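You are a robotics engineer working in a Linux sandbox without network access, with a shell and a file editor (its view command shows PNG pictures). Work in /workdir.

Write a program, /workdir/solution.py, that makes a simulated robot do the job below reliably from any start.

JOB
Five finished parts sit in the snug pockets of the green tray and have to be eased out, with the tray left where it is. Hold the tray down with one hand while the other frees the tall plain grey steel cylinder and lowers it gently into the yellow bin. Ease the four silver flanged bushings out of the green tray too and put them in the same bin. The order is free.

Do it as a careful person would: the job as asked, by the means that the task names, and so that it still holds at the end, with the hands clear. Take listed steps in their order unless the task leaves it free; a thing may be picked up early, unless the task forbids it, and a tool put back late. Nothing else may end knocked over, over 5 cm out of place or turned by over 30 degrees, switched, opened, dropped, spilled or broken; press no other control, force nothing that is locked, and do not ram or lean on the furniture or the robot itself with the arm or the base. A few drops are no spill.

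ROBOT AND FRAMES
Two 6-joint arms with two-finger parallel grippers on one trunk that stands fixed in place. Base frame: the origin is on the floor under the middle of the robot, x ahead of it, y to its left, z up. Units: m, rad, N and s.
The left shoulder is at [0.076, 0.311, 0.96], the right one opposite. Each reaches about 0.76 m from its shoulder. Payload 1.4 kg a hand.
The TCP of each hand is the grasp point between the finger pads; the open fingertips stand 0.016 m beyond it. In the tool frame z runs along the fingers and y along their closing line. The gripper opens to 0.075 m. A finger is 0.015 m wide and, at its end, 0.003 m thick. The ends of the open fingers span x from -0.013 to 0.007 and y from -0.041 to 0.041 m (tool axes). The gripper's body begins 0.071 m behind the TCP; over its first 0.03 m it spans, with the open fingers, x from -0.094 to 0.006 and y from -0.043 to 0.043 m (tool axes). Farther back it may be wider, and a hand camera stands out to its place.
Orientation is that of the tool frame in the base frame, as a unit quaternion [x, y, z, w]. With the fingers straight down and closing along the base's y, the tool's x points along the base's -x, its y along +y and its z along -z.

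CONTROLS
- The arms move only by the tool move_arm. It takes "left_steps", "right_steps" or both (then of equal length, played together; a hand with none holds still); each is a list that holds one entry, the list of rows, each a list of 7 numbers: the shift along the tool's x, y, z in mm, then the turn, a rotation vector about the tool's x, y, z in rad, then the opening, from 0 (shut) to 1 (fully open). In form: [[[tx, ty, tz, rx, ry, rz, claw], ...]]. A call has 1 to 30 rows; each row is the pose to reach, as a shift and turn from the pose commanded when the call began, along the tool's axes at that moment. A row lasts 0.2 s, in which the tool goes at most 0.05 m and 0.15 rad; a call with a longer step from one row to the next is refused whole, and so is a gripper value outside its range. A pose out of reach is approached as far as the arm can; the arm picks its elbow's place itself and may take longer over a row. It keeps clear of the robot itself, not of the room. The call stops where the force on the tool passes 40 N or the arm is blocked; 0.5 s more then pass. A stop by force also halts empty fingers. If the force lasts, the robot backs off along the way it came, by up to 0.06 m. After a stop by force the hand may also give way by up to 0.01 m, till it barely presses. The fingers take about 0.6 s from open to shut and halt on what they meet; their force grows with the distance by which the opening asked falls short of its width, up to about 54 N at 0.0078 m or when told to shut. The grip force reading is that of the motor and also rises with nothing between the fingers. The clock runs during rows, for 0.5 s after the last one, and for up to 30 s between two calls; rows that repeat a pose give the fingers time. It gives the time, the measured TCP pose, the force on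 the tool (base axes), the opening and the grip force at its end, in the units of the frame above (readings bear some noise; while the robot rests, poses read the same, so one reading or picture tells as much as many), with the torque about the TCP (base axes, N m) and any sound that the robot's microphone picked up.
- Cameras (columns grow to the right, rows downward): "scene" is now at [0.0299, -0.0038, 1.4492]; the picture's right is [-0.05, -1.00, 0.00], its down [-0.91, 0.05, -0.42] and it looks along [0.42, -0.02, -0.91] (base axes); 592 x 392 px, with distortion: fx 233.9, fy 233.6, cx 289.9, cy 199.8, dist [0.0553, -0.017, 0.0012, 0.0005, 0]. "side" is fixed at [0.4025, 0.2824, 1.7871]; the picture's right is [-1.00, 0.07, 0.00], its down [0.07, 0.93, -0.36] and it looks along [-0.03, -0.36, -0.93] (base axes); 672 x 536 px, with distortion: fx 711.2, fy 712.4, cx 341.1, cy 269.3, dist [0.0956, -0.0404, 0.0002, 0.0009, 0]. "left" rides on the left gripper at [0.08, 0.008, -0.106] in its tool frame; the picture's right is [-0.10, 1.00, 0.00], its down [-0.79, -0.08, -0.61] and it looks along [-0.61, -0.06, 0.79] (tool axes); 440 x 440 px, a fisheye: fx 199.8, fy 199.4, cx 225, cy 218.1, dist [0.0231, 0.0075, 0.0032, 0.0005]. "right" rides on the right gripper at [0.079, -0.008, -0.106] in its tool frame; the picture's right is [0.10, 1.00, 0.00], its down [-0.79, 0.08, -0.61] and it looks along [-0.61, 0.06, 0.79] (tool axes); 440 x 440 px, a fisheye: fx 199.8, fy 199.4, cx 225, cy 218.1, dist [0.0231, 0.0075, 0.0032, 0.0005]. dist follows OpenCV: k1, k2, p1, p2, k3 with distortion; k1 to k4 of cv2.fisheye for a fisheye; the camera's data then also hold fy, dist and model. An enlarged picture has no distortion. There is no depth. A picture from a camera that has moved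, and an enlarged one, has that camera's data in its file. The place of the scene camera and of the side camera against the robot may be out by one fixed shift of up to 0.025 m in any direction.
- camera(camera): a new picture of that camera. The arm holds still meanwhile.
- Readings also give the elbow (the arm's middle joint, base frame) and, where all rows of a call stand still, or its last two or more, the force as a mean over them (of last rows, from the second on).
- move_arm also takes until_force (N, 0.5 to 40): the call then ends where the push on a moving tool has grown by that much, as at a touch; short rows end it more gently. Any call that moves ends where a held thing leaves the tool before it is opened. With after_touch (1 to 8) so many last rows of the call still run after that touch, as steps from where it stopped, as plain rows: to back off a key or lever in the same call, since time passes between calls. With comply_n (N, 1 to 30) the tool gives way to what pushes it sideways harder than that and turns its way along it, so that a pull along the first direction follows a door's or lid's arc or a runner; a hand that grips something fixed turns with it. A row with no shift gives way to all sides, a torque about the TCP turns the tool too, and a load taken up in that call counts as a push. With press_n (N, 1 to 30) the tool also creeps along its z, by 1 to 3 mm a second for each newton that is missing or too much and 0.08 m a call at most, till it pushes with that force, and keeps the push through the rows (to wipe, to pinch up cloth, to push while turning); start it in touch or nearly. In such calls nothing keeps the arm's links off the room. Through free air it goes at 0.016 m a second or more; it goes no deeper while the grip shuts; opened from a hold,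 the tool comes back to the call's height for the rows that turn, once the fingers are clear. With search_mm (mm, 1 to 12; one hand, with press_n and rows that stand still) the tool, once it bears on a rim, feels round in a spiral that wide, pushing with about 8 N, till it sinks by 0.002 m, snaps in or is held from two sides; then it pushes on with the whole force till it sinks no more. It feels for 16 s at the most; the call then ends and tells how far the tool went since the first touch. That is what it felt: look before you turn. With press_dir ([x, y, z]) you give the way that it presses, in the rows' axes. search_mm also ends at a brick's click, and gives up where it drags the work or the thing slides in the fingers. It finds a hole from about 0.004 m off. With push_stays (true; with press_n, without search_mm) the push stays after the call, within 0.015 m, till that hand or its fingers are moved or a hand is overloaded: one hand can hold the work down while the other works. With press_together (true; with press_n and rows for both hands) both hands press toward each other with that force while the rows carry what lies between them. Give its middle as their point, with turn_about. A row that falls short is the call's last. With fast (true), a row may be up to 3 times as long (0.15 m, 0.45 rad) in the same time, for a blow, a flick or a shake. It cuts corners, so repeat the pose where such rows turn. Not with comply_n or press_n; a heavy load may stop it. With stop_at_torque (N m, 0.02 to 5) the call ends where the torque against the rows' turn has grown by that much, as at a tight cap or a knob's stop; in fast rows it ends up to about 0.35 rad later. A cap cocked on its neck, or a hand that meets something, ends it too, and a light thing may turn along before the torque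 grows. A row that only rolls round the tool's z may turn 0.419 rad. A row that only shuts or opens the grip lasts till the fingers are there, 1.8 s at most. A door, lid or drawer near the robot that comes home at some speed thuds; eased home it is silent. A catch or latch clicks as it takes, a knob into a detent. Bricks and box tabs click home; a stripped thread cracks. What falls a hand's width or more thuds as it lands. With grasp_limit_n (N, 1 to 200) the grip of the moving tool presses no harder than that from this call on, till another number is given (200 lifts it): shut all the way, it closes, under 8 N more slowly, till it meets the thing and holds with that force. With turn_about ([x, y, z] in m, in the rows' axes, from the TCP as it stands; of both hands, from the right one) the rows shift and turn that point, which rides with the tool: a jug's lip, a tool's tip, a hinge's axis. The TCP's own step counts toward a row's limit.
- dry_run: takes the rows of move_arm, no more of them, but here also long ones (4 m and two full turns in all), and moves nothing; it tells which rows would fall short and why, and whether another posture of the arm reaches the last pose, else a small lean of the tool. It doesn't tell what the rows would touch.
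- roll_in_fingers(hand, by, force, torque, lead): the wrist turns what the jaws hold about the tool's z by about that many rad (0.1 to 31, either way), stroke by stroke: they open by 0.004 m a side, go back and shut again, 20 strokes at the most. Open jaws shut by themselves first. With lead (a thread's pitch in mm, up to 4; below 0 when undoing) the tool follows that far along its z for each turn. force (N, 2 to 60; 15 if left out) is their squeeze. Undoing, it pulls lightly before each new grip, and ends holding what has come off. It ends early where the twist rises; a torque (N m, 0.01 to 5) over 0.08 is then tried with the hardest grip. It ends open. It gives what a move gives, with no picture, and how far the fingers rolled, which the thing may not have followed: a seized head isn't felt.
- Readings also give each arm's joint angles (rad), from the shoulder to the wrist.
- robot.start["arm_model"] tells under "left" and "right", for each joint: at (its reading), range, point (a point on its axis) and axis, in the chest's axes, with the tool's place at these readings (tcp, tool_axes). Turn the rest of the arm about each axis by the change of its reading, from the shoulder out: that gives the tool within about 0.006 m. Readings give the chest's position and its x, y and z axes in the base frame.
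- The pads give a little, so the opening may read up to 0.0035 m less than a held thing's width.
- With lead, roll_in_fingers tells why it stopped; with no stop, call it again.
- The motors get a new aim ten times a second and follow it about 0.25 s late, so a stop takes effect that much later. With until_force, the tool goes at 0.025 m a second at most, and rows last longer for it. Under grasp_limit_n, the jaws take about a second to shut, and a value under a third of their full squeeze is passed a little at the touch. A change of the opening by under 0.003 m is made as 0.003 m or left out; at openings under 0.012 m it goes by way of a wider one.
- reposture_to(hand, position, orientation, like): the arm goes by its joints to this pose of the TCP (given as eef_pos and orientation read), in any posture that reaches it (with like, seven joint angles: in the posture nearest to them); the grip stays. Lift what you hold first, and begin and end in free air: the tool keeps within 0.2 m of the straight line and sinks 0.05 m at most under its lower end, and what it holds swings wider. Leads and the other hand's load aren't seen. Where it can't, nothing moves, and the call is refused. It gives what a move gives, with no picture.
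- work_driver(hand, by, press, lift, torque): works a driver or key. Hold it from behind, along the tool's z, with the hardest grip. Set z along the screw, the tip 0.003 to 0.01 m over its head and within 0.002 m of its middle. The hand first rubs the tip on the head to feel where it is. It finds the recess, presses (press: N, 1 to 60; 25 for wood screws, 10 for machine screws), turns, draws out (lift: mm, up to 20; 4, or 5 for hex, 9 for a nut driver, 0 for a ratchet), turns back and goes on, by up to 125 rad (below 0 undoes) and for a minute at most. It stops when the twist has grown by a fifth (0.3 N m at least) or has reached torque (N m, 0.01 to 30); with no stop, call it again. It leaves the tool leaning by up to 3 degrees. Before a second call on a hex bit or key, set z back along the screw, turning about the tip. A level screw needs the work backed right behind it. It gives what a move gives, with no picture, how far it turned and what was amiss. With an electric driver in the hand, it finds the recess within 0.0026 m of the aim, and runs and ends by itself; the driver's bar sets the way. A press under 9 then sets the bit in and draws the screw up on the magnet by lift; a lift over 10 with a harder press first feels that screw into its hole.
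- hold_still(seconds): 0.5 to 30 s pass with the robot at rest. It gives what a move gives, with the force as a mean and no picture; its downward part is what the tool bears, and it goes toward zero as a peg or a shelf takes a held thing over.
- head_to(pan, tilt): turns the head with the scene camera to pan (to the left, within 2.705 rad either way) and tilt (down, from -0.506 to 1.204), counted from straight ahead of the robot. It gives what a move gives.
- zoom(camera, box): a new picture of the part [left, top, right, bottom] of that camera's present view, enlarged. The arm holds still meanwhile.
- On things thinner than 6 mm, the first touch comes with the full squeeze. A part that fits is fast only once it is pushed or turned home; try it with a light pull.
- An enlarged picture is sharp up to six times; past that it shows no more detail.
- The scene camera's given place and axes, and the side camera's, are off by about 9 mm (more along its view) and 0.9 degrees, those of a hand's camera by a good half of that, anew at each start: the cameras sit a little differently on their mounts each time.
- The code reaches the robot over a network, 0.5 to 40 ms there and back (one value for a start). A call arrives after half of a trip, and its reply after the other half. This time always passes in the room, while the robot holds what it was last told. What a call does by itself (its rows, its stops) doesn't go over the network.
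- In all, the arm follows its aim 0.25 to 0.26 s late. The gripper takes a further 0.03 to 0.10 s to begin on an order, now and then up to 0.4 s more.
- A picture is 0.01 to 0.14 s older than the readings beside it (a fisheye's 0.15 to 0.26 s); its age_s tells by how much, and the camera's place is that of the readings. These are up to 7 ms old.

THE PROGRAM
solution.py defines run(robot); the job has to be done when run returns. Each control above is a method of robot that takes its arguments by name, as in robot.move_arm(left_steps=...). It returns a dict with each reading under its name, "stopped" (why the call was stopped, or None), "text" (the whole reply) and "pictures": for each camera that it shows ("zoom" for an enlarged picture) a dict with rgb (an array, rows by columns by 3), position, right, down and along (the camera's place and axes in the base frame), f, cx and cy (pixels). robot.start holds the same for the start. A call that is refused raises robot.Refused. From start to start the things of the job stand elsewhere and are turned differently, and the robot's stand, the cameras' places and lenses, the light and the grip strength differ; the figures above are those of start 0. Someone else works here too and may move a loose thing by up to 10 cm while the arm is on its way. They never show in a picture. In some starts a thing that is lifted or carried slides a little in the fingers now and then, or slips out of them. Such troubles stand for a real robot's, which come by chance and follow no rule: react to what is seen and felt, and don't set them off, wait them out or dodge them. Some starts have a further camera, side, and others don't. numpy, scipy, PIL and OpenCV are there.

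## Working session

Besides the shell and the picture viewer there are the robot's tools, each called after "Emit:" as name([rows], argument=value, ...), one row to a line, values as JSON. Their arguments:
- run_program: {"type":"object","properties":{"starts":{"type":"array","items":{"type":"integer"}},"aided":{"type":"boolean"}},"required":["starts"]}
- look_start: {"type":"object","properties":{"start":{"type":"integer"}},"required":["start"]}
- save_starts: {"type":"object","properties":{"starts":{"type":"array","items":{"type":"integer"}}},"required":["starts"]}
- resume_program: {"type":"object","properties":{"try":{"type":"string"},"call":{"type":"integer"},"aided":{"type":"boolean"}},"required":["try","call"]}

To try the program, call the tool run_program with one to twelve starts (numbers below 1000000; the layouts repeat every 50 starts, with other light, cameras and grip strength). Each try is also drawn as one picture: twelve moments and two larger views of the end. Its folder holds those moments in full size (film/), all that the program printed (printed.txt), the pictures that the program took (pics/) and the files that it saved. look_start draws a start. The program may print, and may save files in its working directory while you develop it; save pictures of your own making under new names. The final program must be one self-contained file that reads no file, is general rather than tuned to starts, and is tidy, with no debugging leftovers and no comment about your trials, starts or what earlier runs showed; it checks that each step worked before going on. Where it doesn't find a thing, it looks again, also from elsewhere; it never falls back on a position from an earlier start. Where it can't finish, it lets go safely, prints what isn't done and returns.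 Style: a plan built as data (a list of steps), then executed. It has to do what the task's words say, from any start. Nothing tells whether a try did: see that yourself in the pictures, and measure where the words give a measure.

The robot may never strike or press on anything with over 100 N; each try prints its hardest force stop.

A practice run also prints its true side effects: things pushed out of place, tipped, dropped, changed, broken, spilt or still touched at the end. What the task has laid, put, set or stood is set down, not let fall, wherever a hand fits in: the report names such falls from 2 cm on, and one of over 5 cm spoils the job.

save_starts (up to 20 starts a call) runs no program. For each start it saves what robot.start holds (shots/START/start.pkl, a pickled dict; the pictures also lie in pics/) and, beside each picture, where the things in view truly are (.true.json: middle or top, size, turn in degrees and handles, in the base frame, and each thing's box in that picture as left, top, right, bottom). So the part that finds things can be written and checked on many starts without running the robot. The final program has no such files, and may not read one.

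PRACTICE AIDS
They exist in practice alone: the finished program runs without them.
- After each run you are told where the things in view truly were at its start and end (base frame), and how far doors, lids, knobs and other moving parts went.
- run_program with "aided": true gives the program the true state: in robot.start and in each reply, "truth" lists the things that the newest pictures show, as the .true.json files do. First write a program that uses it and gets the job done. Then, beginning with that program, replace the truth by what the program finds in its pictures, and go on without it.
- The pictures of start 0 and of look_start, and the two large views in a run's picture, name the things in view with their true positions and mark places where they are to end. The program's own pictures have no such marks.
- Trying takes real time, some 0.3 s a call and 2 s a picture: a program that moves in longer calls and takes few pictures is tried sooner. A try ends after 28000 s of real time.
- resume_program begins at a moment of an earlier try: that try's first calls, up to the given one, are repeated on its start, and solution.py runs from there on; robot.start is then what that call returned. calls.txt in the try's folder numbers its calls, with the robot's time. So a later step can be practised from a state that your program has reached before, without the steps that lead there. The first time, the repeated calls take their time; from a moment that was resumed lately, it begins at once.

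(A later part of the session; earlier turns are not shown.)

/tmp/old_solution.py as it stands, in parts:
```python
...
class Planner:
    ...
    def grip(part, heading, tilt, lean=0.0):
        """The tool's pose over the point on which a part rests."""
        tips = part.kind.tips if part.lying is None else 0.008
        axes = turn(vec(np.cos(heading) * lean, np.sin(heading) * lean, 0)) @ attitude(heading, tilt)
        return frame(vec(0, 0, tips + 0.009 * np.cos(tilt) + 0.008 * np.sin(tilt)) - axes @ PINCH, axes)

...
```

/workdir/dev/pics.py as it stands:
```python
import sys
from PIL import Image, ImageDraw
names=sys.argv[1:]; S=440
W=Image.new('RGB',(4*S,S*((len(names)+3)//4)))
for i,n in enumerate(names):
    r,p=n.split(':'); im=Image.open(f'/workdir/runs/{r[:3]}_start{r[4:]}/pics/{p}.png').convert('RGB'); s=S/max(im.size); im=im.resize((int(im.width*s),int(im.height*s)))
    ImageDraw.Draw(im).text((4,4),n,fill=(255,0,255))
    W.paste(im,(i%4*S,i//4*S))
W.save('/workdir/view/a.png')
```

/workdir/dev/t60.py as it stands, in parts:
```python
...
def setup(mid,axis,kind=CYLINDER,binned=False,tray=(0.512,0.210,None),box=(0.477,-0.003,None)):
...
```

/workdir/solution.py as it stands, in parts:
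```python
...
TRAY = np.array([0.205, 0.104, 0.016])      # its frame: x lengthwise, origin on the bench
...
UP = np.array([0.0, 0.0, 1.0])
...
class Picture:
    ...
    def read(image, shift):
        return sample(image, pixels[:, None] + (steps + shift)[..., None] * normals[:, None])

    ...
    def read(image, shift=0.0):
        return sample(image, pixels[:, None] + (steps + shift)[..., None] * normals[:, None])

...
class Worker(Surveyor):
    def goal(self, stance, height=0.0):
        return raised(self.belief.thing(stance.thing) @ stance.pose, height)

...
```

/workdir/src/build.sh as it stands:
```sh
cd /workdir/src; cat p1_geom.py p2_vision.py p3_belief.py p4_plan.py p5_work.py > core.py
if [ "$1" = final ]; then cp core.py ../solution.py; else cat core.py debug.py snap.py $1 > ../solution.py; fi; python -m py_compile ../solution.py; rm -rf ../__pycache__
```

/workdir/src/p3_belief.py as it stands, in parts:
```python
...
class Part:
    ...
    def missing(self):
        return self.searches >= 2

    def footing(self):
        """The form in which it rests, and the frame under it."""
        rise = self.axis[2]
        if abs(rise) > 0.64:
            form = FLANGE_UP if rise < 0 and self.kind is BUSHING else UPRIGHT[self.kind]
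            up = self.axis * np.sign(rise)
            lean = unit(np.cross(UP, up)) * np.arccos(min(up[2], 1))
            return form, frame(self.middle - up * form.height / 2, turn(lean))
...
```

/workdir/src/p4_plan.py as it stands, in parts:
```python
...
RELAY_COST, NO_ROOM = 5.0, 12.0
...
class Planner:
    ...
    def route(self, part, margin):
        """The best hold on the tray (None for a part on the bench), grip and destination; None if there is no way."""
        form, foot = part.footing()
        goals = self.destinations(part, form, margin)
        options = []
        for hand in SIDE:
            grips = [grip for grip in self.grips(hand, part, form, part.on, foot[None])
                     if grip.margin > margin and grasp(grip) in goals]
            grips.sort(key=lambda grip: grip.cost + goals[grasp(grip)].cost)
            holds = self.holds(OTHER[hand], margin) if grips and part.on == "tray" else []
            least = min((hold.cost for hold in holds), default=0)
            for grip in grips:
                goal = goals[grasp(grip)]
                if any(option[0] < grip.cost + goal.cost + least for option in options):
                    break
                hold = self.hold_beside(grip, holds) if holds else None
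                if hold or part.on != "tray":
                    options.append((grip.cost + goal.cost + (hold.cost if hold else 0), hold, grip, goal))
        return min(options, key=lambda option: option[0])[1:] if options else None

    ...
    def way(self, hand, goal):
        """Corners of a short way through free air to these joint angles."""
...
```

```bash
cd /workdir/src; python - <<'E'
def sub(f,a,b):
    s=open(f).read(); assert s.count(a)==1,(f,a); open(f,'w').write(s.replace(a,b))
sub('p3_belief.py','''        return self.searches >= 2

''','''        return self.searches >= 2

    @property
    def loose(self):
        """Whether it rests where no pocket has a grip on it."""
        form, foot = self.footing()
        return self.on != "tray" or form.lying or foot[2, 3] > TRAY[2] - 0.003

''')
sub('p4_plan.py','''"""The best hold on the tray (None for a part on the bench), grip and destination; None if there is no way."""''','''"""The best hold on the tray (a loose part may do without), grip and destination; None if there is no way."""''')
sub('p4_plan.py','''                if hold or part.on != "tray":
                    options.append((grip.cost + goal.cost + (hold.cost if hold else 0), hold, grip, goal))
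''','''                if hold or part.loose:
                    extra = hold.cost if hold else least + NO_ROOM * (part.on == "tray")
                    options.append((grip.cost + goal.cost + extra, hold, grip, goal))
''')
E
bash build.sh final; cd ..; diff solution.py dev/final_056.py; cd dev; cat > t61.py <<'E'
from t60 import *
K=dict(tray=(0.512,0.210,1.415),box=(0.477,-0.003,-1.68))
def show(pl,p):
    r=pl.route(p,0.0); print(p.kind.name,'loose',p.loose,r and [x and (x.hand,x.thing,round(np.degrees(x.tilt)),round(float(x.cost),1)) for x in r])
pl,part=setup((0.483,0.128,0.749),(.816,-.578,0),**K); show(pl,part); show(pl,pl.parts[1]); print([p.loose for p in pl.parts])
part.middle,part.axis=np.array([-0.07575,0.02525,0.034]),UP; show(pl,part)
part.middle=np.array([-0.07,0.02,0.046]); show(pl,part)
E
time python t61.py
```

```text
736,741d735
<     @property
<     def loose(self):
<         """Whether it rests where no pocket has a grip on it."""
<         form, foot = self.footing()
<         return self.on != "tray" or form.lying or foot[2, 3] > TRAY[2] - 0.003
< 
1216c1210
<         """The best hold on the tray (a loose part may do without), grip and destination; None if there is no way."""
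---
>         """The best hold on the tray (None for a part on the bench), grip and destination; None if there is no way."""
1231,1233c1225,1226
<                 if hold or part.loose:
<                     extra = hold.cost if hold else least + NO_ROOM * (part.on == "tray")
<                     options.append((grip.cost + goal.cost + extra, hold, grip, goal))
---
>                 if hold or part.on != "tray":
>                     options.append((grip.cost + goal.cost + (hold.cost if hold else 0), hold, grip, goal))
steel cylinder loose True [None, ('left', 'tray', 20, 3.4), ('left', 'bin', 20, 2.4)]
flanged bushing loose False [('right', 'tray', 58, 7.2), ('left', 'tray', 10, 2.3), ('left', 'bin', 10, 1.3)]
[True, np.False_, np.False_, np.False_, np.False_]
steel cylinder loose False [('left', 'tray', 25, 2.9), ('right', 'tray', 55, 4.0), ('right', 'bin', 55, 2.1)]
steel cylinder loose True [('left', 'tray', 25, 2.6), ('right', 'tray', 48, 3.2), ('right', 'bin', 48, 2.1)]
real	0m27.269s
user	0m26.253s
sys	0m1.106s
```

```bash
cd /workdir; cp solution.py dev/final_061.py; for s in 432 435 436 437 438 439 440 441 442 443 444; do ls -d runs/*_start$s shots/$s 2>/dev/null; done; awk 'length>120' solution.py | wc -l
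```

```text
0
```

Emit:
run_program(starts=[423,432,435,436,437,438,439,440,441,442,443,444])

```text
start 423: the program ran to its end; ended at 1059 s after 449 calls; force stops 0; side effects: none; picture: runs/061_start423/film.png
truly, at the start (base frame, m): pocket tray middle [0.52, 0.206, 0.723], turned -90.0 degrees; steel blank middle [0.495, 0.13, 0.749], turned -90.0 degrees; parts bin middle [0.477, -0.003, 0.777], turned -97.0 degrees; flanged bushing middle [0.495, 0.231, 0.732], turned -90.0 degrees; flanged bushing middle [0.545, 0.231, 0.732], turned -90.0 degrees; flanged bushing middle [0.545, 0.181, 0.732], turned -90.0 degrees; flanged bushing middle [0.545, 0.282, 0.732], turned -90.0 degrees; bench scale tare button middle [0.639, -0.315, 0.734], slid to -0.0 (shut 0.0, open 0.002); bench scale middle [0.725, -0.26, 0.724], turned -90.0 degrees
truly, at the end (base frame, m): pocket tray middle [0.517, 0.204, 0.723], turned -91.0 degrees; steel blank middle [0.399, 0.004, 0.749], turned -132.0 degrees; parts bin middle [0.477, -0.003, 0.777], turned -97.0 degrees; flanged bushing middle [0.538, -0.032, 0.732], turned -171.0 degrees; flanged bushing middle [0.474, -0.024, 0.732], turned -40.0 degrees; flanged bushing middle [0.557, 0.028, 0.732], turned -125.0 degrees; flanged bushing middle [0.494, 0.034, 0.732], turned -140.0 degrees
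truly, parts that move: bench scale tare button slides from 0 (shut) to 2 (open) mm: -0 at the start, -0 to -0 on the way, -0 at the end; gauge lifting lever turns from 0 (shut) to 60 (open) degrees: 0 at the start, 0 to 0 on the way, 0 at the end; gauge power button slides from 0 (shut) to 3 (open) mm: -0 at the start, -0 to -0 on the way, -0 at the end; gauge plunger slides from 0 (shut) to 21 (open) mm: -0 at the start, -0 to -0 on the way, -0 at the end
put part 2 of 5 into the bin: the flanged bushing slipped out of the left hand
put part 2 of 5 into the bin: the flanged bushing slipped out of the left hand
put part 4 of 5 into the bin: the flanged bushing slipped out of the left hand
All five parts are in the bin.

start 432: the program ran to its end; ended at 492 s after 237 calls; force stops 0; side effects: none; picture: runs/061_start432/film.png
truly, at the start (base frame, m): pocket tray middle [0.476, 0.03, 0.723], turned -90.0 degrees; steel blank middle [0.451, -0.046, 0.749], turned -90.0 degrees; parts bin middle [0.457, -0.364, 0.777], turned 15.0 degrees; flanged bushing middle [0.451, 0.055, 0.732], turned -90.0 degrees; flanged bushing middle [0.501, 0.055, 0.732], turned -90.0 degrees; flanged bushing middle [0.501, 0.005, 0.732], turned -90.0 degrees; flanged bushing middle [0.501, 0.106, 0.732], turned -90.0 degrees; reject tray middle [0.613, 0.37, 0.735], turned -90.0 degrees
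truly, at the end (base frame, m): pocket tray middle [0.477, 0.031, 0.723], turned -89.0 degrees; steel blank middle [0.434, -0.292, 0.749], turned -118.0 degrees; parts bin middle [0.457, -0.364, 0.777], turned 15.0 degrees; flanged bushing middle [0.52, -0.437, 0.732], turned 128.0 degrees; flanged bushing middle [0.487, -0.394, 0.732], turned -105.0 degrees; flanged bushing middle [0.433, -0.408, 0.732], turned -126.0 degrees; flanged bushing middle [0.459, -0.451, 0.732], turned 135.0 degrees
truly, parts that move: bench scale tare button slides from 0 (shut) to 2 (open) mm: -0 at the start, -0 to -0 on the way, -0 at the end; gauge lifting lever turns from 0 (shut) to 60 (open) degrees: 0 at the start, 0 to 0 on the way, 0 at the end; gauge power button slides from 0 (shut) to 3 (open) mm: -0 at the start, -0 to -0 on the way, -0 at the end; gauge plunger slides from 0 (shut) to 21 (open) mm: -0 at the start, -0 to -0 on the way, -0 at the end
All five parts are in the bin.

start 435: the program ran to its end; ended at 466 s after 229 calls; force stops 0; side effects: none; picture: runs/061_start435/film.png
truly, at the start (base frame, m): pocket tray middle [0.52, 0.023, 0.723], turned -90.0 degrees; steel blank middle [0.495, -0.053, 0.749], turned -90.0 degrees; parts bin middle [0.446, -0.366, 0.777], turned -103.0 degrees; flanged bushing middle [0.495, 0.048, 0.732], turned -90.0 degrees; flanged bushing middle [0.545, 0.048, 0.732], turned -90.0 degrees; flanged bushing middle [0.545, -0.002, 0.732], turned -90.0 degrees; flanged bushing middle [0.545, 0.099, 0.732], turned -90.0 degrees
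truly, at the end (base frame, m): pocket tray middle [0.52, 0.022, 0.723], turned -90.0 degrees; steel blank middle [0.481, -0.415, 0.749], turned 46.0 degrees; parts bin middle [0.446, -0.366, 0.777], turned -103.0 degrees; flanged bushing middle [0.409, -0.337, 0.732], turned 174.0 degrees; flanged bushing middle [0.429, -0.383, 0.732], turned 155.0 degrees; flanged bushing middle [0.367, -0.367, 0.732], turned -161.0 degrees; flanged bushing middle [0.468, -0.352, 0.732], turned -143.0 degrees
truly, parts that move: bench scale tare button slides from 0 (shut) to 2 (open) mm: -0 at the start, -0 to -0 on the way, -0 at the end; gauge lifting lever turns from 0 (shut) to 60 (open) degrees: 0 at the start, 0 to 0 on the way, 0 at the end; gauge power button slides from 0 (shut) to 3 (open) mm: -0 at the start, -0 to -0 on the way, -0 at the end; gauge plunger slides from 0 (shut) to 21 (open) mm: -0 at the start, -0 to -0 on the way, -0 at the end
All five parts are in the bin.

start 436: the program ran to its end; ended at 476 s after 232 calls; force stops 0; side effects: none; picture: runs/061_start436/film.png
truly, at the start (base frame, m): pocket tray middle [0.46, 0.03, 0.723], turned -90.0 degrees; steel blank middle [0.435, -0.046, 0.749], turned -90.0 degrees; parts bin middle [0.454, -0.307, 0.777], turned 171.0 degrees; flanged bushing middle [0.435, 0.055, 0.732], turned -90.0 degrees; flanged bushing middle [0.485, 0.055, 0.732], turned -90.0 degrees; flanged bushing middle [0.485, 0.005, 0.732], turned -90.0 degrees; flanged bushing middle [0.485, 0.106, 0.732], turned -90.0 degrees; reject tray middle [0.597, 0.37, 0.735], turned -90.0 degrees
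truly, at the end (base frame, m): pocket tray middle [0.46, 0.03, 0.723], turned -90.0 degrees; steel blank middle [0.414, -0.313, 0.749], turned -84.0 degrees; parts bin middle [0.454, -0.307, 0.777], turned 171.0 degrees; flanged bushing middle [0.489, -0.225, 0.732], turned -113.0 degrees; flanged bushing middle [0.477, -0.293, 0.732], turned 77.0 degrees; flanged bushing middle [0.441, -0.38, 0.732], turned -55.0 degrees; flanged bushing middle [0.428, -0.251, 0.732], turned -163.0 degrees
truly, parts that move: bench scale tare button slides from 0 (shut) to 2 (open) mm: -0 at the start, -0 to -0 on the way, -0 at the end; gauge lifting lever turns from 0 (shut) to 60 (open) degrees: 0 at the start, 0 to 0 on the way, 0 at the end; gauge power button slides from 0 (shut) to 3 (open) mm: -0 at the start, -0 to -0 on the way, -0 at the end
All five parts are in the bin.

start 437: the program ran to its end; ended at 479 s after 242 calls; force stops 0; side effects: none; picture: runs/061_start437/film.png
truly, at the start (base frame, m): pocket tray middle [0.52, 0.024, 0.723], turned -90.0 degrees; steel blank middle [0.495, -0.052, 0.749], turned -90.0 degrees; parts bin middle [0.45, -0.417, 0.777], turned 24.0 degrees; flanged bushing middle [0.495, 0.049, 0.732], turned -90.0 degrees; flanged bushing middle [0.545, 0.049, 0.732], turned -90.0 degrees; flanged bushing middle [0.545, -0.001, 0.732], turned -90.0 degrees; flanged bushing middle [0.545, 0.1, 0.732], turned -90.0 degrees
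truly, at the end (base frame, m): pocket tray middle [0.519, 0.024, 0.723], turned -90.0 degrees; steel blank middle [0.416, -0.348, 0.749], turned -85.0 degrees; parts bin middle [0.45, -0.417, 0.777], turned 24.0 degrees; flanged bushing middle [0.524, -0.479, 0.732], turned 135.0 degrees; flanged bushing middle [0.488, -0.448, 0.732], turned 136.0 degrees; flanged bushing middle [0.438, -0.427, 0.732], turned -107.0 degrees; flanged bushing middle [0.47, -0.504, 0.732], turned 166.0 degrees
truly, parts that move: bench scale tare button slides from 0 (shut) to 2 (open) mm: -0 at the start, -0 to -0 on the way, -0 at the end; gauge lifting lever turns from 0 (shut) to 60 (open) degrees: 0 at the start, 0 to 0 on the way, 0 at the end; gauge power button slides from 0 (shut) to 3 (open) mm: -0 at the start, -0 to -0 on the way, -0 at the end; gauge plunger slides from 0 (shut) to 21 (open) mm: -0 at the start, -0 to -0 on the way, -0 at the end
All five parts are in the bin.

start 438: the program ran to its end; ended at 942 s after 434 calls; force stops 0; side effects: none; picture: runs/061_start438/film.png
truly, at the start (base frame, m): pocket tray middle [0.57, 0.171, 0.723], turned -90.0 degrees; steel blank middle [0.545, 0.095, 0.749], turned -90.0 degrees; parts bin middle [0.485, -0.263, 0.777], turned -167.0 degrees; flanged bushing middle [0.545, 0.196, 0.732], turned -90.0 degrees; flanged bushing middle [0.595, 0.196, 0.732], turned -90.0 degrees; flanged bushing middle [0.595, 0.146, 0.732], turned -90.0 degrees; flanged bushing middle [0.595, 0.247, 0.732], turned -90.0 degrees; bench scale tare button middle [0.689, -0.315, 0.734], slid to -0.0 (shut 0.0, open 0.002); bench scale middle [0.775, -0.26, 0.724], turned -90.0 degrees
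truly, at the end (base frame, m): pocket tray middle [0.568, 0.17, 0.723], turned -90.0 degrees; steel blank middle [0.504, -0.338, 0.749], turned 113.0 degrees; parts bin middle [0.485, -0.263, 0.777], turned -167.0 degrees; flanged bushing middle [0.437, -0.221, 0.732], turned -153.0 degrees; flanged bushing middle [0.482, -0.243, 0.732], turned -101.0 degrees; flanged bushing middle [0.492, -0.176, 0.732], turned -56.0 degrees; flanged bushing middle [0.452, -0.283, 0.732], turned -62.0 degrees
truly, parts that move: bench scale tare button slides from 0 (shut) to 2 (open) mm: -0 at the start, -0 to -0 on the way, -0 at the end; gauge lifting lever turns from 0 (shut) to 60 (open) degrees: 0 at the start, 0 to 0 on the way, 0 at the end; gauge power button slides from 0 (shut) to 3 (open) mm: -0 at the start, -0 to -0 on the way, -0 at the end; gauge plunger slides from 0 (shut) to 21 (open) mm: -0 at the start, -0 to -0 on the way, -0 at the end; oil can plunger slides from 0 (shut) to 15 (open) mm: -0 at the start, -0 to -0 on the way, -0 at the end
put part 2 of 5 into the bin: the flanged bushing slipped out of the right hand
put part 3 of 5 into the bin: the right hand missed the flanged bushing
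put part 3 of 5 into the bin: the flanged bushing slipped out of the right hand
All five parts are in the bin.

start 439: the program ran to its end; ended at 536 s after 261 calls; force stops 0; side effects: none; picture: runs/061_start439/film.png
truly, at the start (base frame, m): pocket tray middle [0.47, 0.122, 0.723], turned -90.0 degrees; steel blank middle [0.445, 0.046, 0.749], turned -90.0 degrees; parts bin middle [0.387, -0.216, 0.777], turned 176.0 degrees; flanged bushing middle [0.445, 0.147, 0.732], turned -90.0 degrees; flanged bushing middle [0.495, 0.147, 0.732], turned -90.0 degrees; flanged bushing middle [0.495, 0.097, 0.732], turned -90.0 degrees; flanged bushing middle [0.495, 0.198, 0.732], turned -90.0 degrees; bench scale tare button middle [0.589, -0.365, 0.734], slid to -0.0 (shut 0.0, open 0.002); bench scale middle [0.675, -0.31, 0.724], turned -90.0 degrees; gauge lifting lever middle [0.835, -0.343, 0.9], turned to 0.0 degrees (shut 0.0, open 60.0)
truly, at the end (base frame, m): pocket tray middle [0.469, 0.122, 0.723], turned -90.0 degrees; steel blank middle [0.368, -0.242, 0.749], turned -116.0 degrees; parts bin middle [0.387, -0.216, 0.777], turned 176.0 degrees; flanged bushing middle [0.431, -0.173, 0.732], turned -111.0 degrees; flanged bushing middle [0.407, -0.215, 0.732], turned -94.0 degrees; flanged bushing middle [0.391, -0.133, 0.732], turned -87.0 degrees; flanged bushing middle [0.374, -0.185, 0.732], turned -140.0 degrees
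truly, parts that move: bench scale tare button slides from 0 (shut) to 2 (open) mm: -0 at the start, -0 to -0 on the way, -0 at the end; gauge lifting lever turns from 0 (shut) to 60 (open) degrees: 0 at the start, 0 to 0 on the way, 0 at the end; gauge power button slides from 0 (shut) to 3 (open) mm: -0 at the start, -0 to -0 on the way, -0 at the end; gauge plunger slides from 0 (shut) to 21 (open) mm: -0 at the start, -0 to -0 on the way, -0 at the end
put part 2 of 5 into the bin: the bin has been moved
All five parts are in the bin.

start 440: the program ran to its end; ended at 534 s after 257 calls; force stops 0; side effects: none; picture: runs/061_start440/film.png
truly, at the start (base frame, m): pocket tray middle [0.47, 0.194, 0.723], turned -90.0 degrees; steel blank middle [0.445, 0.118, 0.749], turned -90.0 degrees; parts bin middle [0.398, -0.132, 0.777], turned 175.0 degrees; flanged bushing middle [0.445, 0.219, 0.732], turned -90.0 degrees; flanged bushing middle [0.495, 0.219, 0.732], turned -90.0 degrees; flanged bushing middle [0.495, 0.169, 0.732], turned -90.0 degrees; flanged bushing middle [0.495, 0.27, 0.732], turned -90.0 degrees; bench scale tare button middle [0.589, -0.365, 0.734], slid to -0.0 (shut 0.0, open 0.002); bench scale middle [0.675, -0.31, 0.724], turned -90.0 degrees; gauge lifting lever middle [0.835, -0.343, 0.9], turned to 0.0 degrees (shut 0.0, open 60.0)
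truly, at the end (base frame, m): pocket tray middle [0.469, 0.194, 0.723], turned -90.0 degrees; steel blank middle [0.395, -0.172, 0.749], turned -83.0 degrees; parts bin middle [0.398, -0.132, 0.777], turned 175.0 degrees; flanged bushing middle [0.362, -0.076, 0.732], turned -123.0 degrees; flanged bushing middle [0.421, -0.1, 0.732], turned 175.0 degrees; flanged bushing middle [0.408, -0.048, 0.732], turned -68.0 degrees; flanged bushing middle [0.383, -0.125, 0.732], turned -136.0 degrees
truly, parts that move: bench scale tare button slides from 0 (shut) to 2 (open) mm: -0 at the start, -0 to -0 on the way, -0 at the end; gauge lifting lever turns from 0 (shut) to 60 (open) degrees: 0 at the start, 0 to 0 on the way, 0 at the end; gauge power button slides from 0 (shut) to 3 (open) mm: -0 at the start, -0 to -0 on the way, -0 at the end; gauge plunger slides from 0 (shut) to 21 (open) mm: -0 at the start, -0 to -0 on the way, -0 at the end
All five parts are in the bin.

start 441: the program ran to its end; ended at 436 s after 222 calls; force stops 0; side effects: none; picture: runs/061_start441/film.png
truly, at the start (base frame, m): pocket tray middle [0.52, 0.107, 0.723], turned -90.0 degrees; steel blank middle [0.495, 0.031, 0.749], turned -90.0 degrees; parts bin middle [0.442, -0.216, 0.777], turned -19.0 degrees; flanged bushing middle [0.495, 0.132, 0.732], turned -90.0 degrees; flanged bushing middle [0.545, 0.132, 0.732], turned -90.0 degrees; flanged bushing middle [0.545, 0.082, 0.732], turned -90.0 degrees; flanged bushing middle [0.545, 0.183, 0.732], turned -90.0 degrees
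truly, at the end (base frame, m): pocket tray middle [0.52, 0.106, 0.723], turned -90.0 degrees; steel blank middle [0.435, -0.183, 0.749], turned -128.0 degrees; parts bin middle [0.442, -0.216, 0.777], turned -19.0 degrees; flanged bushing middle [0.391, -0.254, 0.732], turned -155.0 degrees; flanged bushing middle [0.47, -0.275, 0.732], turned -92.0 degrees; flanged bushing middle [0.417, -0.291, 0.732], turned -79.0 degrees; flanged bushing middle [0.439, -0.231, 0.732], turned -64.0 degrees
truly, parts that move: bench scale tare button slides from 0 (shut) to 2 (open) mm: -0 at the start, -0 to -0 on the way, -0 at the end; gauge lifting lever turns from 0 (shut) to 60 (open) degrees: 0 at the start, 0 to 0 on the way, 0 at the end; gauge plunger slides from 0 (shut) to 21 (open) mm: -0 at the start, -0 to -0 on the way, -0 at the end; gauge power button slides from 0 (shut) to 3 (open) mm: -0 at the start, -0 to -0 on the way, -0 at the end
All five parts are in the bin.

start 442: the program ran to its end; ended at 442 s after 233 calls; force stops 0; side effects: none; picture: runs/061_start442/film.png
truly, at the start (base frame, m): pocket tray middle [0.57, -0.023, 0.723], turned -90.0 degrees; steel blank middle [0.545, -0.099, 0.749], turned -90.0 degrees; parts bin middle [0.482, -0.378, 0.777], turned 167.0 degrees; flanged bushing middle [0.545, 0.002, 0.732], turned -90.0 degrees; flanged bushing middle [0.595, 0.002, 0.732], turned -90.0 degrees; flanged bushing middle [0.595, -0.048, 0.732], turned -90.0 degrees; flanged bushing middle [0.595, 0.053, 0.732], turned -90.0 degrees
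truly, at the end (base frame, m): pocket tray middle [0.57, -0.023, 0.723], turned -90.0 degrees; steel blank middle [0.463, -0.454, 0.749], turned 75.0 degrees; parts bin middle [0.482, -0.378, 0.777], turned 167.0 degrees; flanged bushing middle [0.466, -0.387, 0.732], turned -144.0 degrees; flanged bushing middle [0.522, -0.3, 0.732], turned -63.0 degrees; flanged bushing middle [0.477, -0.325, 0.732], turned -138.0 degrees; flanged bushing middle [0.528, -0.368, 0.732], turned 121.0 degrees
truly, parts that move: bench scale tare button slides from 0 (shut) to 2 (open) mm: -0 at the start, -0 to -0 on the way, -0 at the end; gauge lifting lever turns from 0 (shut) to 60 (open) degrees: 0 at the start, 0 to 0 on the way, 0 at the end; gauge power button slides from 0 (shut) to 3 (open) mm: -0 at the start, -0 to -0 on the way, -0 at the end; gauge plunger slides from 0 (shut) to 21 (open) mm: -0 at the start, -0 to -0 on the way, -0 at the end
All five parts are in the bin.

start 443: the program ran to its end; ended at 451 s after 234 calls; force stops 0; side effects: none; picture: runs/061_start443/film.png
truly, at the start (base frame, m): pocket tray middle [0.57, 0.076, 0.723], turned -90.0 degrees; steel blank middle [0.545, 0.0, 0.749], turned -90.0 degrees; parts bin middle [0.501, -0.289, 0.777], turned -179.0 degrees; flanged bushing middle [0.545, 0.101, 0.732], turned -90.0 degrees; flanged bushing middle [0.595, 0.101, 0.732], turned -90.0 degrees; flanged bushing middle [0.595, 0.051, 0.732], turned -90.0 degrees; flanged bushing middle [0.595, 0.152, 0.732], turned -90.0 degrees; bench scale tare button middle [0.689, -0.415, 0.734], slid to -0.0 (shut 0.0, open 0.002); bench scale middle [0.775, -0.36, 0.724], turned -90.0 degrees
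truly, at the end (base frame, m): pocket tray middle [0.567, 0.075, 0.723], turned -91.0 degrees; steel blank middle [0.507, -0.318, 0.749], turned -162.0 degrees; parts bin middle [0.501, -0.289, 0.777], turned -179.0 degrees; flanged bushing middle [0.469, -0.254, 0.732], turned -129.0 degrees; flanged bushing middle [0.542, -0.225, 0.732], turned 176.0 degrees; flanged bushing middle [0.486, -0.206, 0.732], turned -58.0 degrees; flanged bushing middle [0.52, -0.27, 0.732], turned 156.0 degrees
truly, parts that move: bench scale tare button slides from 0 (shut) to 2 (open) mm: -0 at the start, -0 to -0 on the way, -0 at the end; gauge lifting lever turns from 0 (shut) to 60 (open) degrees: 0 at the start, 0 to 0 on the way, 0 at the end
All five parts are in the bin.

start 444: the program ran to its end; ended at 616 s after 288 calls; force stops 0; side effects: none; picture: runs/061_start444/film.png
truly, at the start (base frame, m): pocket tray middle [0.293, 0.372, 0.723], turned -45.0 degrees; steel blank middle [0.328, 0.301, 0.749], turned -45.0 degrees; parts bin middle [0.528, 0.049, 0.777], turned 17.0 degrees; flanged bushing middle [0.257, 0.372, 0.732], turned -45.0 degrees; flanged bushing middle [0.293, 0.408, 0.732], turned -45.0 degrees; flanged bushing middle [0.328, 0.372, 0.732], turned -45.0 degrees; flanged bushing middle [0.257, 0.443, 0.732], turned -45.0 degrees; marker pen middle [0.59, 0.471, 0.724], turned -37.0 degrees
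truly, at the end (base frame, m): pocket tray middle [0.291, 0.367, 0.723], turned -47.0 degrees; steel blank middle [0.559, 0.04, 0.749], turned -5.0 degrees; parts bin middle [0.528, 0.05, 0.777], turned 17.0 degrees; flanged bushing middle [0.477, 0.079, 0.732], turned -99.0 degrees; flanged bushing middle [0.528, 0.122, 0.732], turned -174.0 degrees; flanged bushing middle [0.497, 0.005, 0.732], turned -34.0 degrees; flanged bushing middle [0.585, -0.019, 0.732], turned 162.0 degrees; reject tray middle [0.149, 0.709, 0.735], turned -45.0 degrees
truly, parts that move: bench scale tare button slides from 0 (shut) to 2 (open) mm: -0 at the start, -0 to -0 on the way, -0 at the end; gauge lifting lever turns from 0 (shut) to 60 (open) degrees: 0 at the start, 0 to 0 on the way, 0 at the end; gauge power button slides from 0 (shut) to 3 (open) mm: -0 at the start, -0 to -0 on the way, -0 at the end; gauge plunger slides from 0 (shut) to 21 (open) mm: -0 at the start, -0 to -0 on the way, -0 at the end
put part 1 of 5 into the bin: the right arm stopped short: stopped in row 5 (right hand): the arm was blocked; the commanded pose is now the measured one
All five parts are in the bin.
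```

```bash
cd /workdir; python - <<'E'
import numpy as np
R={423:((.477,-.003,-97),[(.399,.004),(.538,-.032),(.474,-.024),(.557,.028),(.494,.034)]),
432:((.457,-.364,15),[(.434,-.292),(.52,-.437),(.487,-.394),(.433,-.408),(.459,-.451)]),
435:((.446,-.366,-103),[(.481,-.415),(.409,-.337),(.429,-.383),(.367,-.367),(.468,-.352)]),
436:((.454,-.307,171),[(.414,-.313),(.489,-.225),(.477,-.293),(.441,-.38),(.428,-.251)]),
437:((.45,-.417,24),[(.416,-.348),(.524,-.479),(.488,-.448),(.438,-.427),(.47,-.504)]),
438:((.485,-.263,-167),[(.504,-.338),(.437,-.221),(.482,-.243),(.492,-.176),(.452,-.283)]),
439:((.387,-.216,176),[(.368,-.242),(.431,-.173),(.407,-.215),(.391,-.133),(.374,-.185)]),
440:((.398,-.132,175),[(.395,-.172),(.362,-.076),(.421,-.1),(.408,-.048),(.383,-.125)]),
441:((.442,-.216,-19),[(.435,-.183),(.391,-.254),(.47,-.275),(.417,-.291),(.439,-.231)]),
442:((.482,-.378,167),[(.463,-.454),(.466,-.387),(.522,-.3),(.477,-.325),(.528,-.368)]),
443:((.501,-.289,-179),[(.507,-.318),(.469,-.254),(.542,-.225),(.486,-.206),(.52,-.27)]),
444:((.528,.05,17),[(.559,.04),(.477,.079),(.528,.122),(.497,.005),(.585,-.019)])}
for s,((x,y,a),P) in R.items():
    a=np.radians(a); L=(np.array(P)-[x,y])@np.array([[np.cos(a),-np.sin(a)],[np.sin(a),np.cos(a)]]); print(s,(abs(L).max(0)*1000).round(),'of 75, 117')
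E
for s in 423 438 444; do echo "== $s"; ls runs/061_start$s/pics | grep png | sed 's/.png//; s/_zoom/z/; s/_left/L/; s/_right/R/; s/_scene/S/; s/_side/D/' | tr '\n' ' '; echo; done; sed -n 36,75p runs/061_start444/calls.txt | tr '\n' ';'
```

```text
423 [41. 78.] of 75, 117
432 [42. 87.] of 75, 117
435 [40. 77.] of 75, 117
436 [39. 86.] of 75, 117
437 [42. 88.] of 75, 117
438 [37. 83.] of 75, 117
439 [41. 83.] of 75, 117
440 [41. 85.] of 75, 117
441 [46. 79.] of 75, 117
442 [43. 85.] of 75, 117
443 [42. 83.] of 75, 117
444 [43. 83.] of 75, 117
== 423
000L 000R 000S 000D 002z 004z 007z 009z 011S 012z 013z 016z 017L 019L 026z 027R 030R 032R 035R 039z 040z 046z 049z 050R 053R 062z 065z 066L 069L 076z 088z 089L 093L 096L 108z 115z 117z 118R 121R 129z 131z 132L 136L 154z 155z 159L 160z 166R 167z 170z 175z 178z 179R 182R 188z 190z 191L 195L 213z 214z 218z 220L 221z 228R 229z 232z 238z 240z 241R 244R 252z 254z 255L 258L 263z 274z 275L 278L 281L 291z 295z 296L 299L 307z 309z 310R 313R 317z 322z 323R 326R 328R 339z 347z 349z 350R 353R 359z 360L 363L 378z 379z 383L 384z 389R 390z 393z 398z 400z 401R 404R 410z 411L 414L 420z 429z 430L 433L 435L 446z 452z 454z 455R 458R 464z 465L 468L 473z 482z 483L 486L 488L 
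== 438
000L 000R 000S 000D 002z 004z 007z 009z 011S 012z 013z 016z 017L 019L 026z 027R 030R 032z 033z 038z 039L 042L 051z 054z 055R 058R 065z 071z 072R 075R 078R 090z 096z 097R 100R 119z 120z 125L 126z 133R 134z 138z 142z 143L 147L 155z 156R 159R 164z 168z 169R 172R 175R 186z 194z 195R 199R 205z 206L 209L 215z 223z 225z 226L 229L 238z 245z 247z 248R 251R 261z 262z 266L 267z 273z 275R 276z 279z 283z 285z 286R 289R 293z 300z 301z 304L 305z 312R 313z 316z 320z 322z 323R 326R 331z 333z 334R 337R 339R 350z 353z 354R 357R 365z 366L 369L 373z 382z 383L 386L 389L 399z 405z 406R 409R 414z 415L 418L 423z 431z 433z 434L 437L 446z 453z 455z 456R 459R 464z 467z 468R 471R 475R 
== 444
000L 000R 000S 000D 002z 004z 007z 009z 011S 012z 013z 016z 017L 019L 026z 027R 030R 034z 035z 041z 042L 045L 057z 058R 061R 068z 074z 078z 079R 083R 085R 098z 109z 111z 112R 115R 122z 123L 127L 132z 144z 145L 148L 150L 161z 169z 171z 172R 175R 181z 182L 185L 190z 201z 202L 205L 207L 217z 224z 226z 227R 231R 236z 237L 240L 246z 257z 258L 261L 263L 274z 280z 282z 283R 286R 291z 292L 295L 302z 313z 314L 317L 319L 
36 71.0 s move_arm;37 71.0 s camera;38 72.2 s move_arm;39 74.1 s move_arm;40 75.2 s move_arm;41 76.3 s move_arm;42 77.2 s move_arm;43 82.9 s move_arm;44 87.2 s move_arm;45 91.7 s move_arm;46 91.7 s zoom;47 91.9 s camera;48 93.2 s move_arm;49 95.1 s move_arm;50 95.1 s camera;51 98.1 s move_arm;52 99.3 s move_arm;53 100.6 s move_arm;54 105.7 s move_arm;55 105.7 s zoom;56 112.6 s move_arm;57 113.3 s reposture_to;58 114.0 s reposture_to;59 115.1 s move_arm;60 115.1 s zoom;61 125.4 s move_arm;62 130.0 s move_arm;63 130.0 s zoom;64 130.2 s camera;65 131.4 s move_arm;66 134.0 s move_arm;67 134.0 s camera;68 136.2 s move_arm;69 136.2 s camera;70 138.2 s move_arm;71 139.9 s move_arm;72 141.3 s move_arm;73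 142.6 s move_arm;74 144.3 s move_arm;75 145.6 s move_arm;
```

View /workdir/runs/061_start444/film.png

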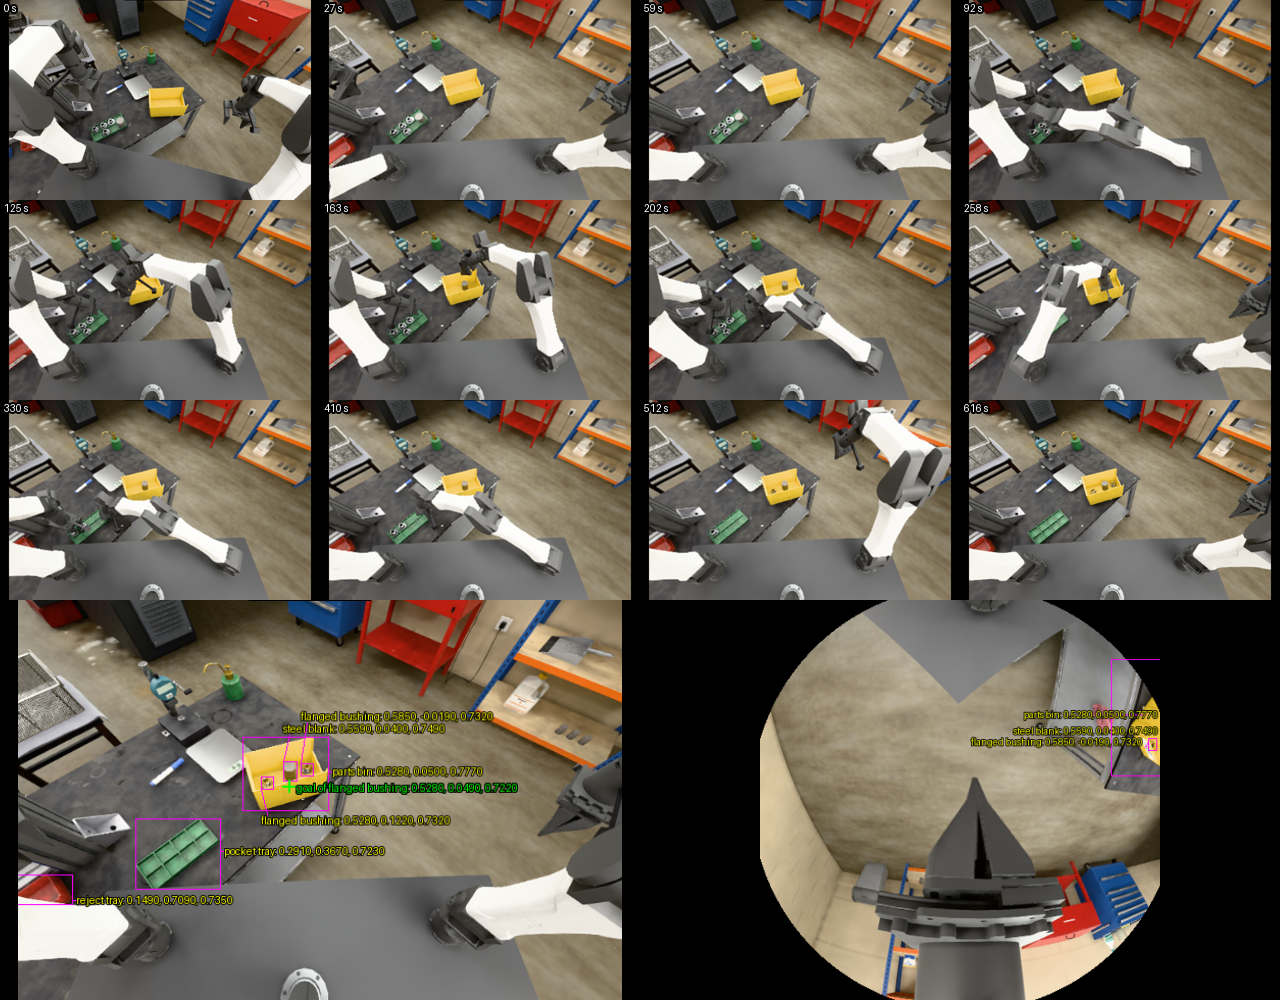

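```bash
cd /workdir/dev; python pics.py 061_423:154_zoom 061_423:213_zoom 061_423:378_zoom 061_438:119_zoom 061_438:261_zoom 061_438:262_zoom 061_438:300_zoom 061_438:301_zoom; cd ..; cmp solution.py runs/061_start444/solution.py && echo "solution.py is the tried version"; grep -n -i -E "pickle|open\(|truth|DEBUG|\.load\(" solution.py
```

```text
solution.py is the tried version
```

View /workdir/view/a.png

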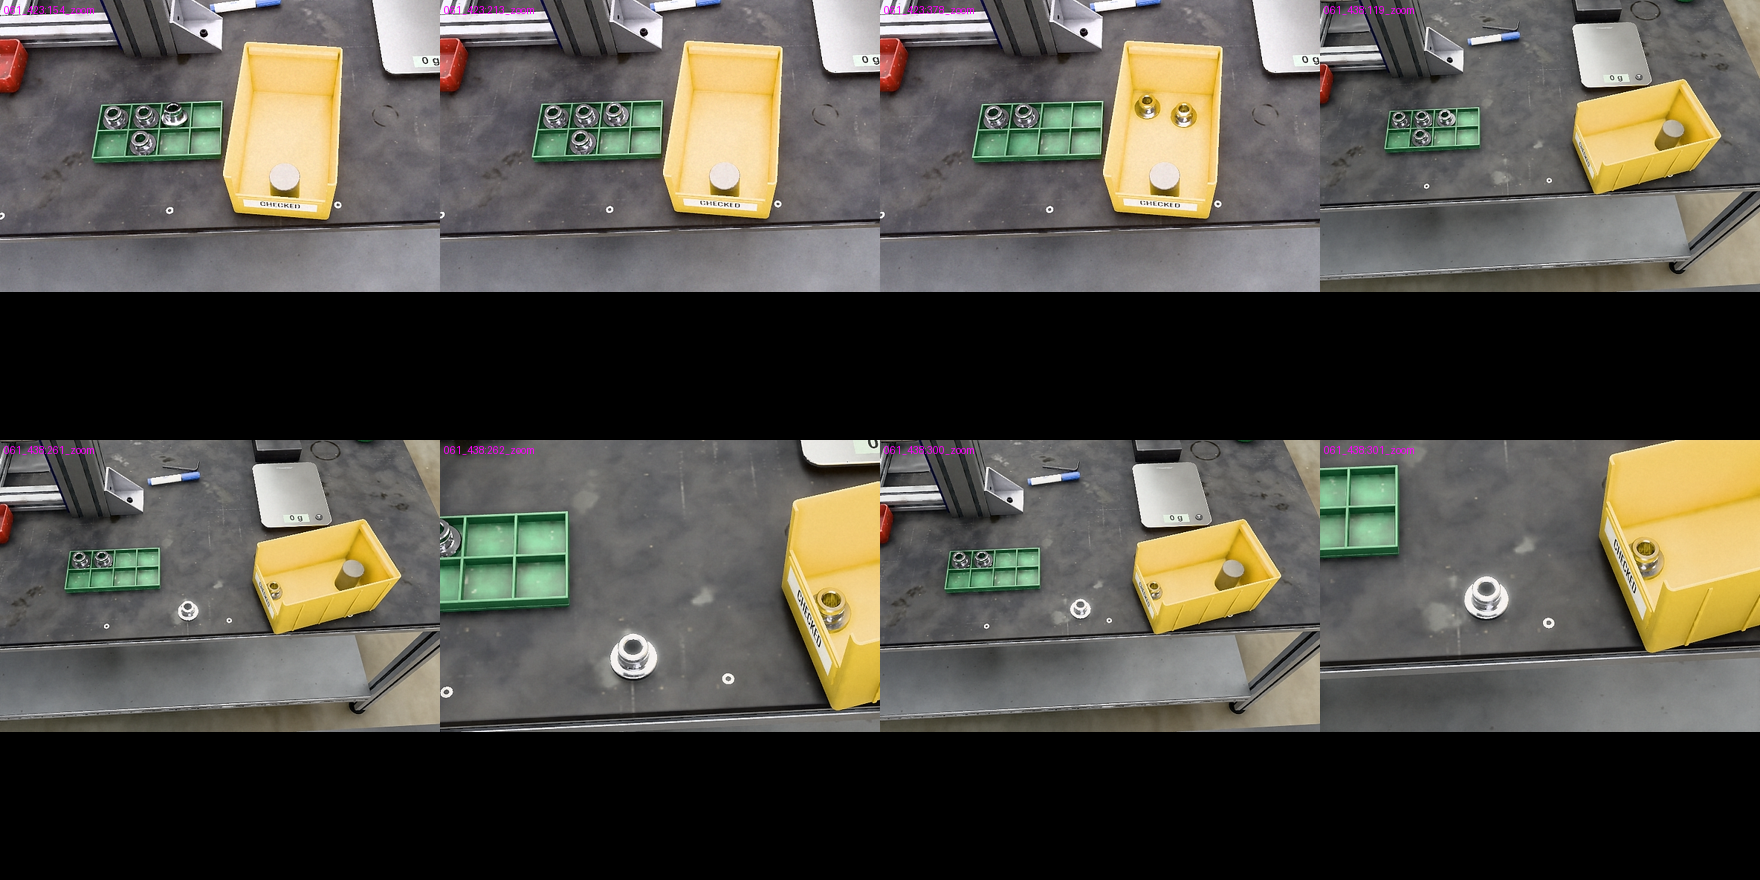

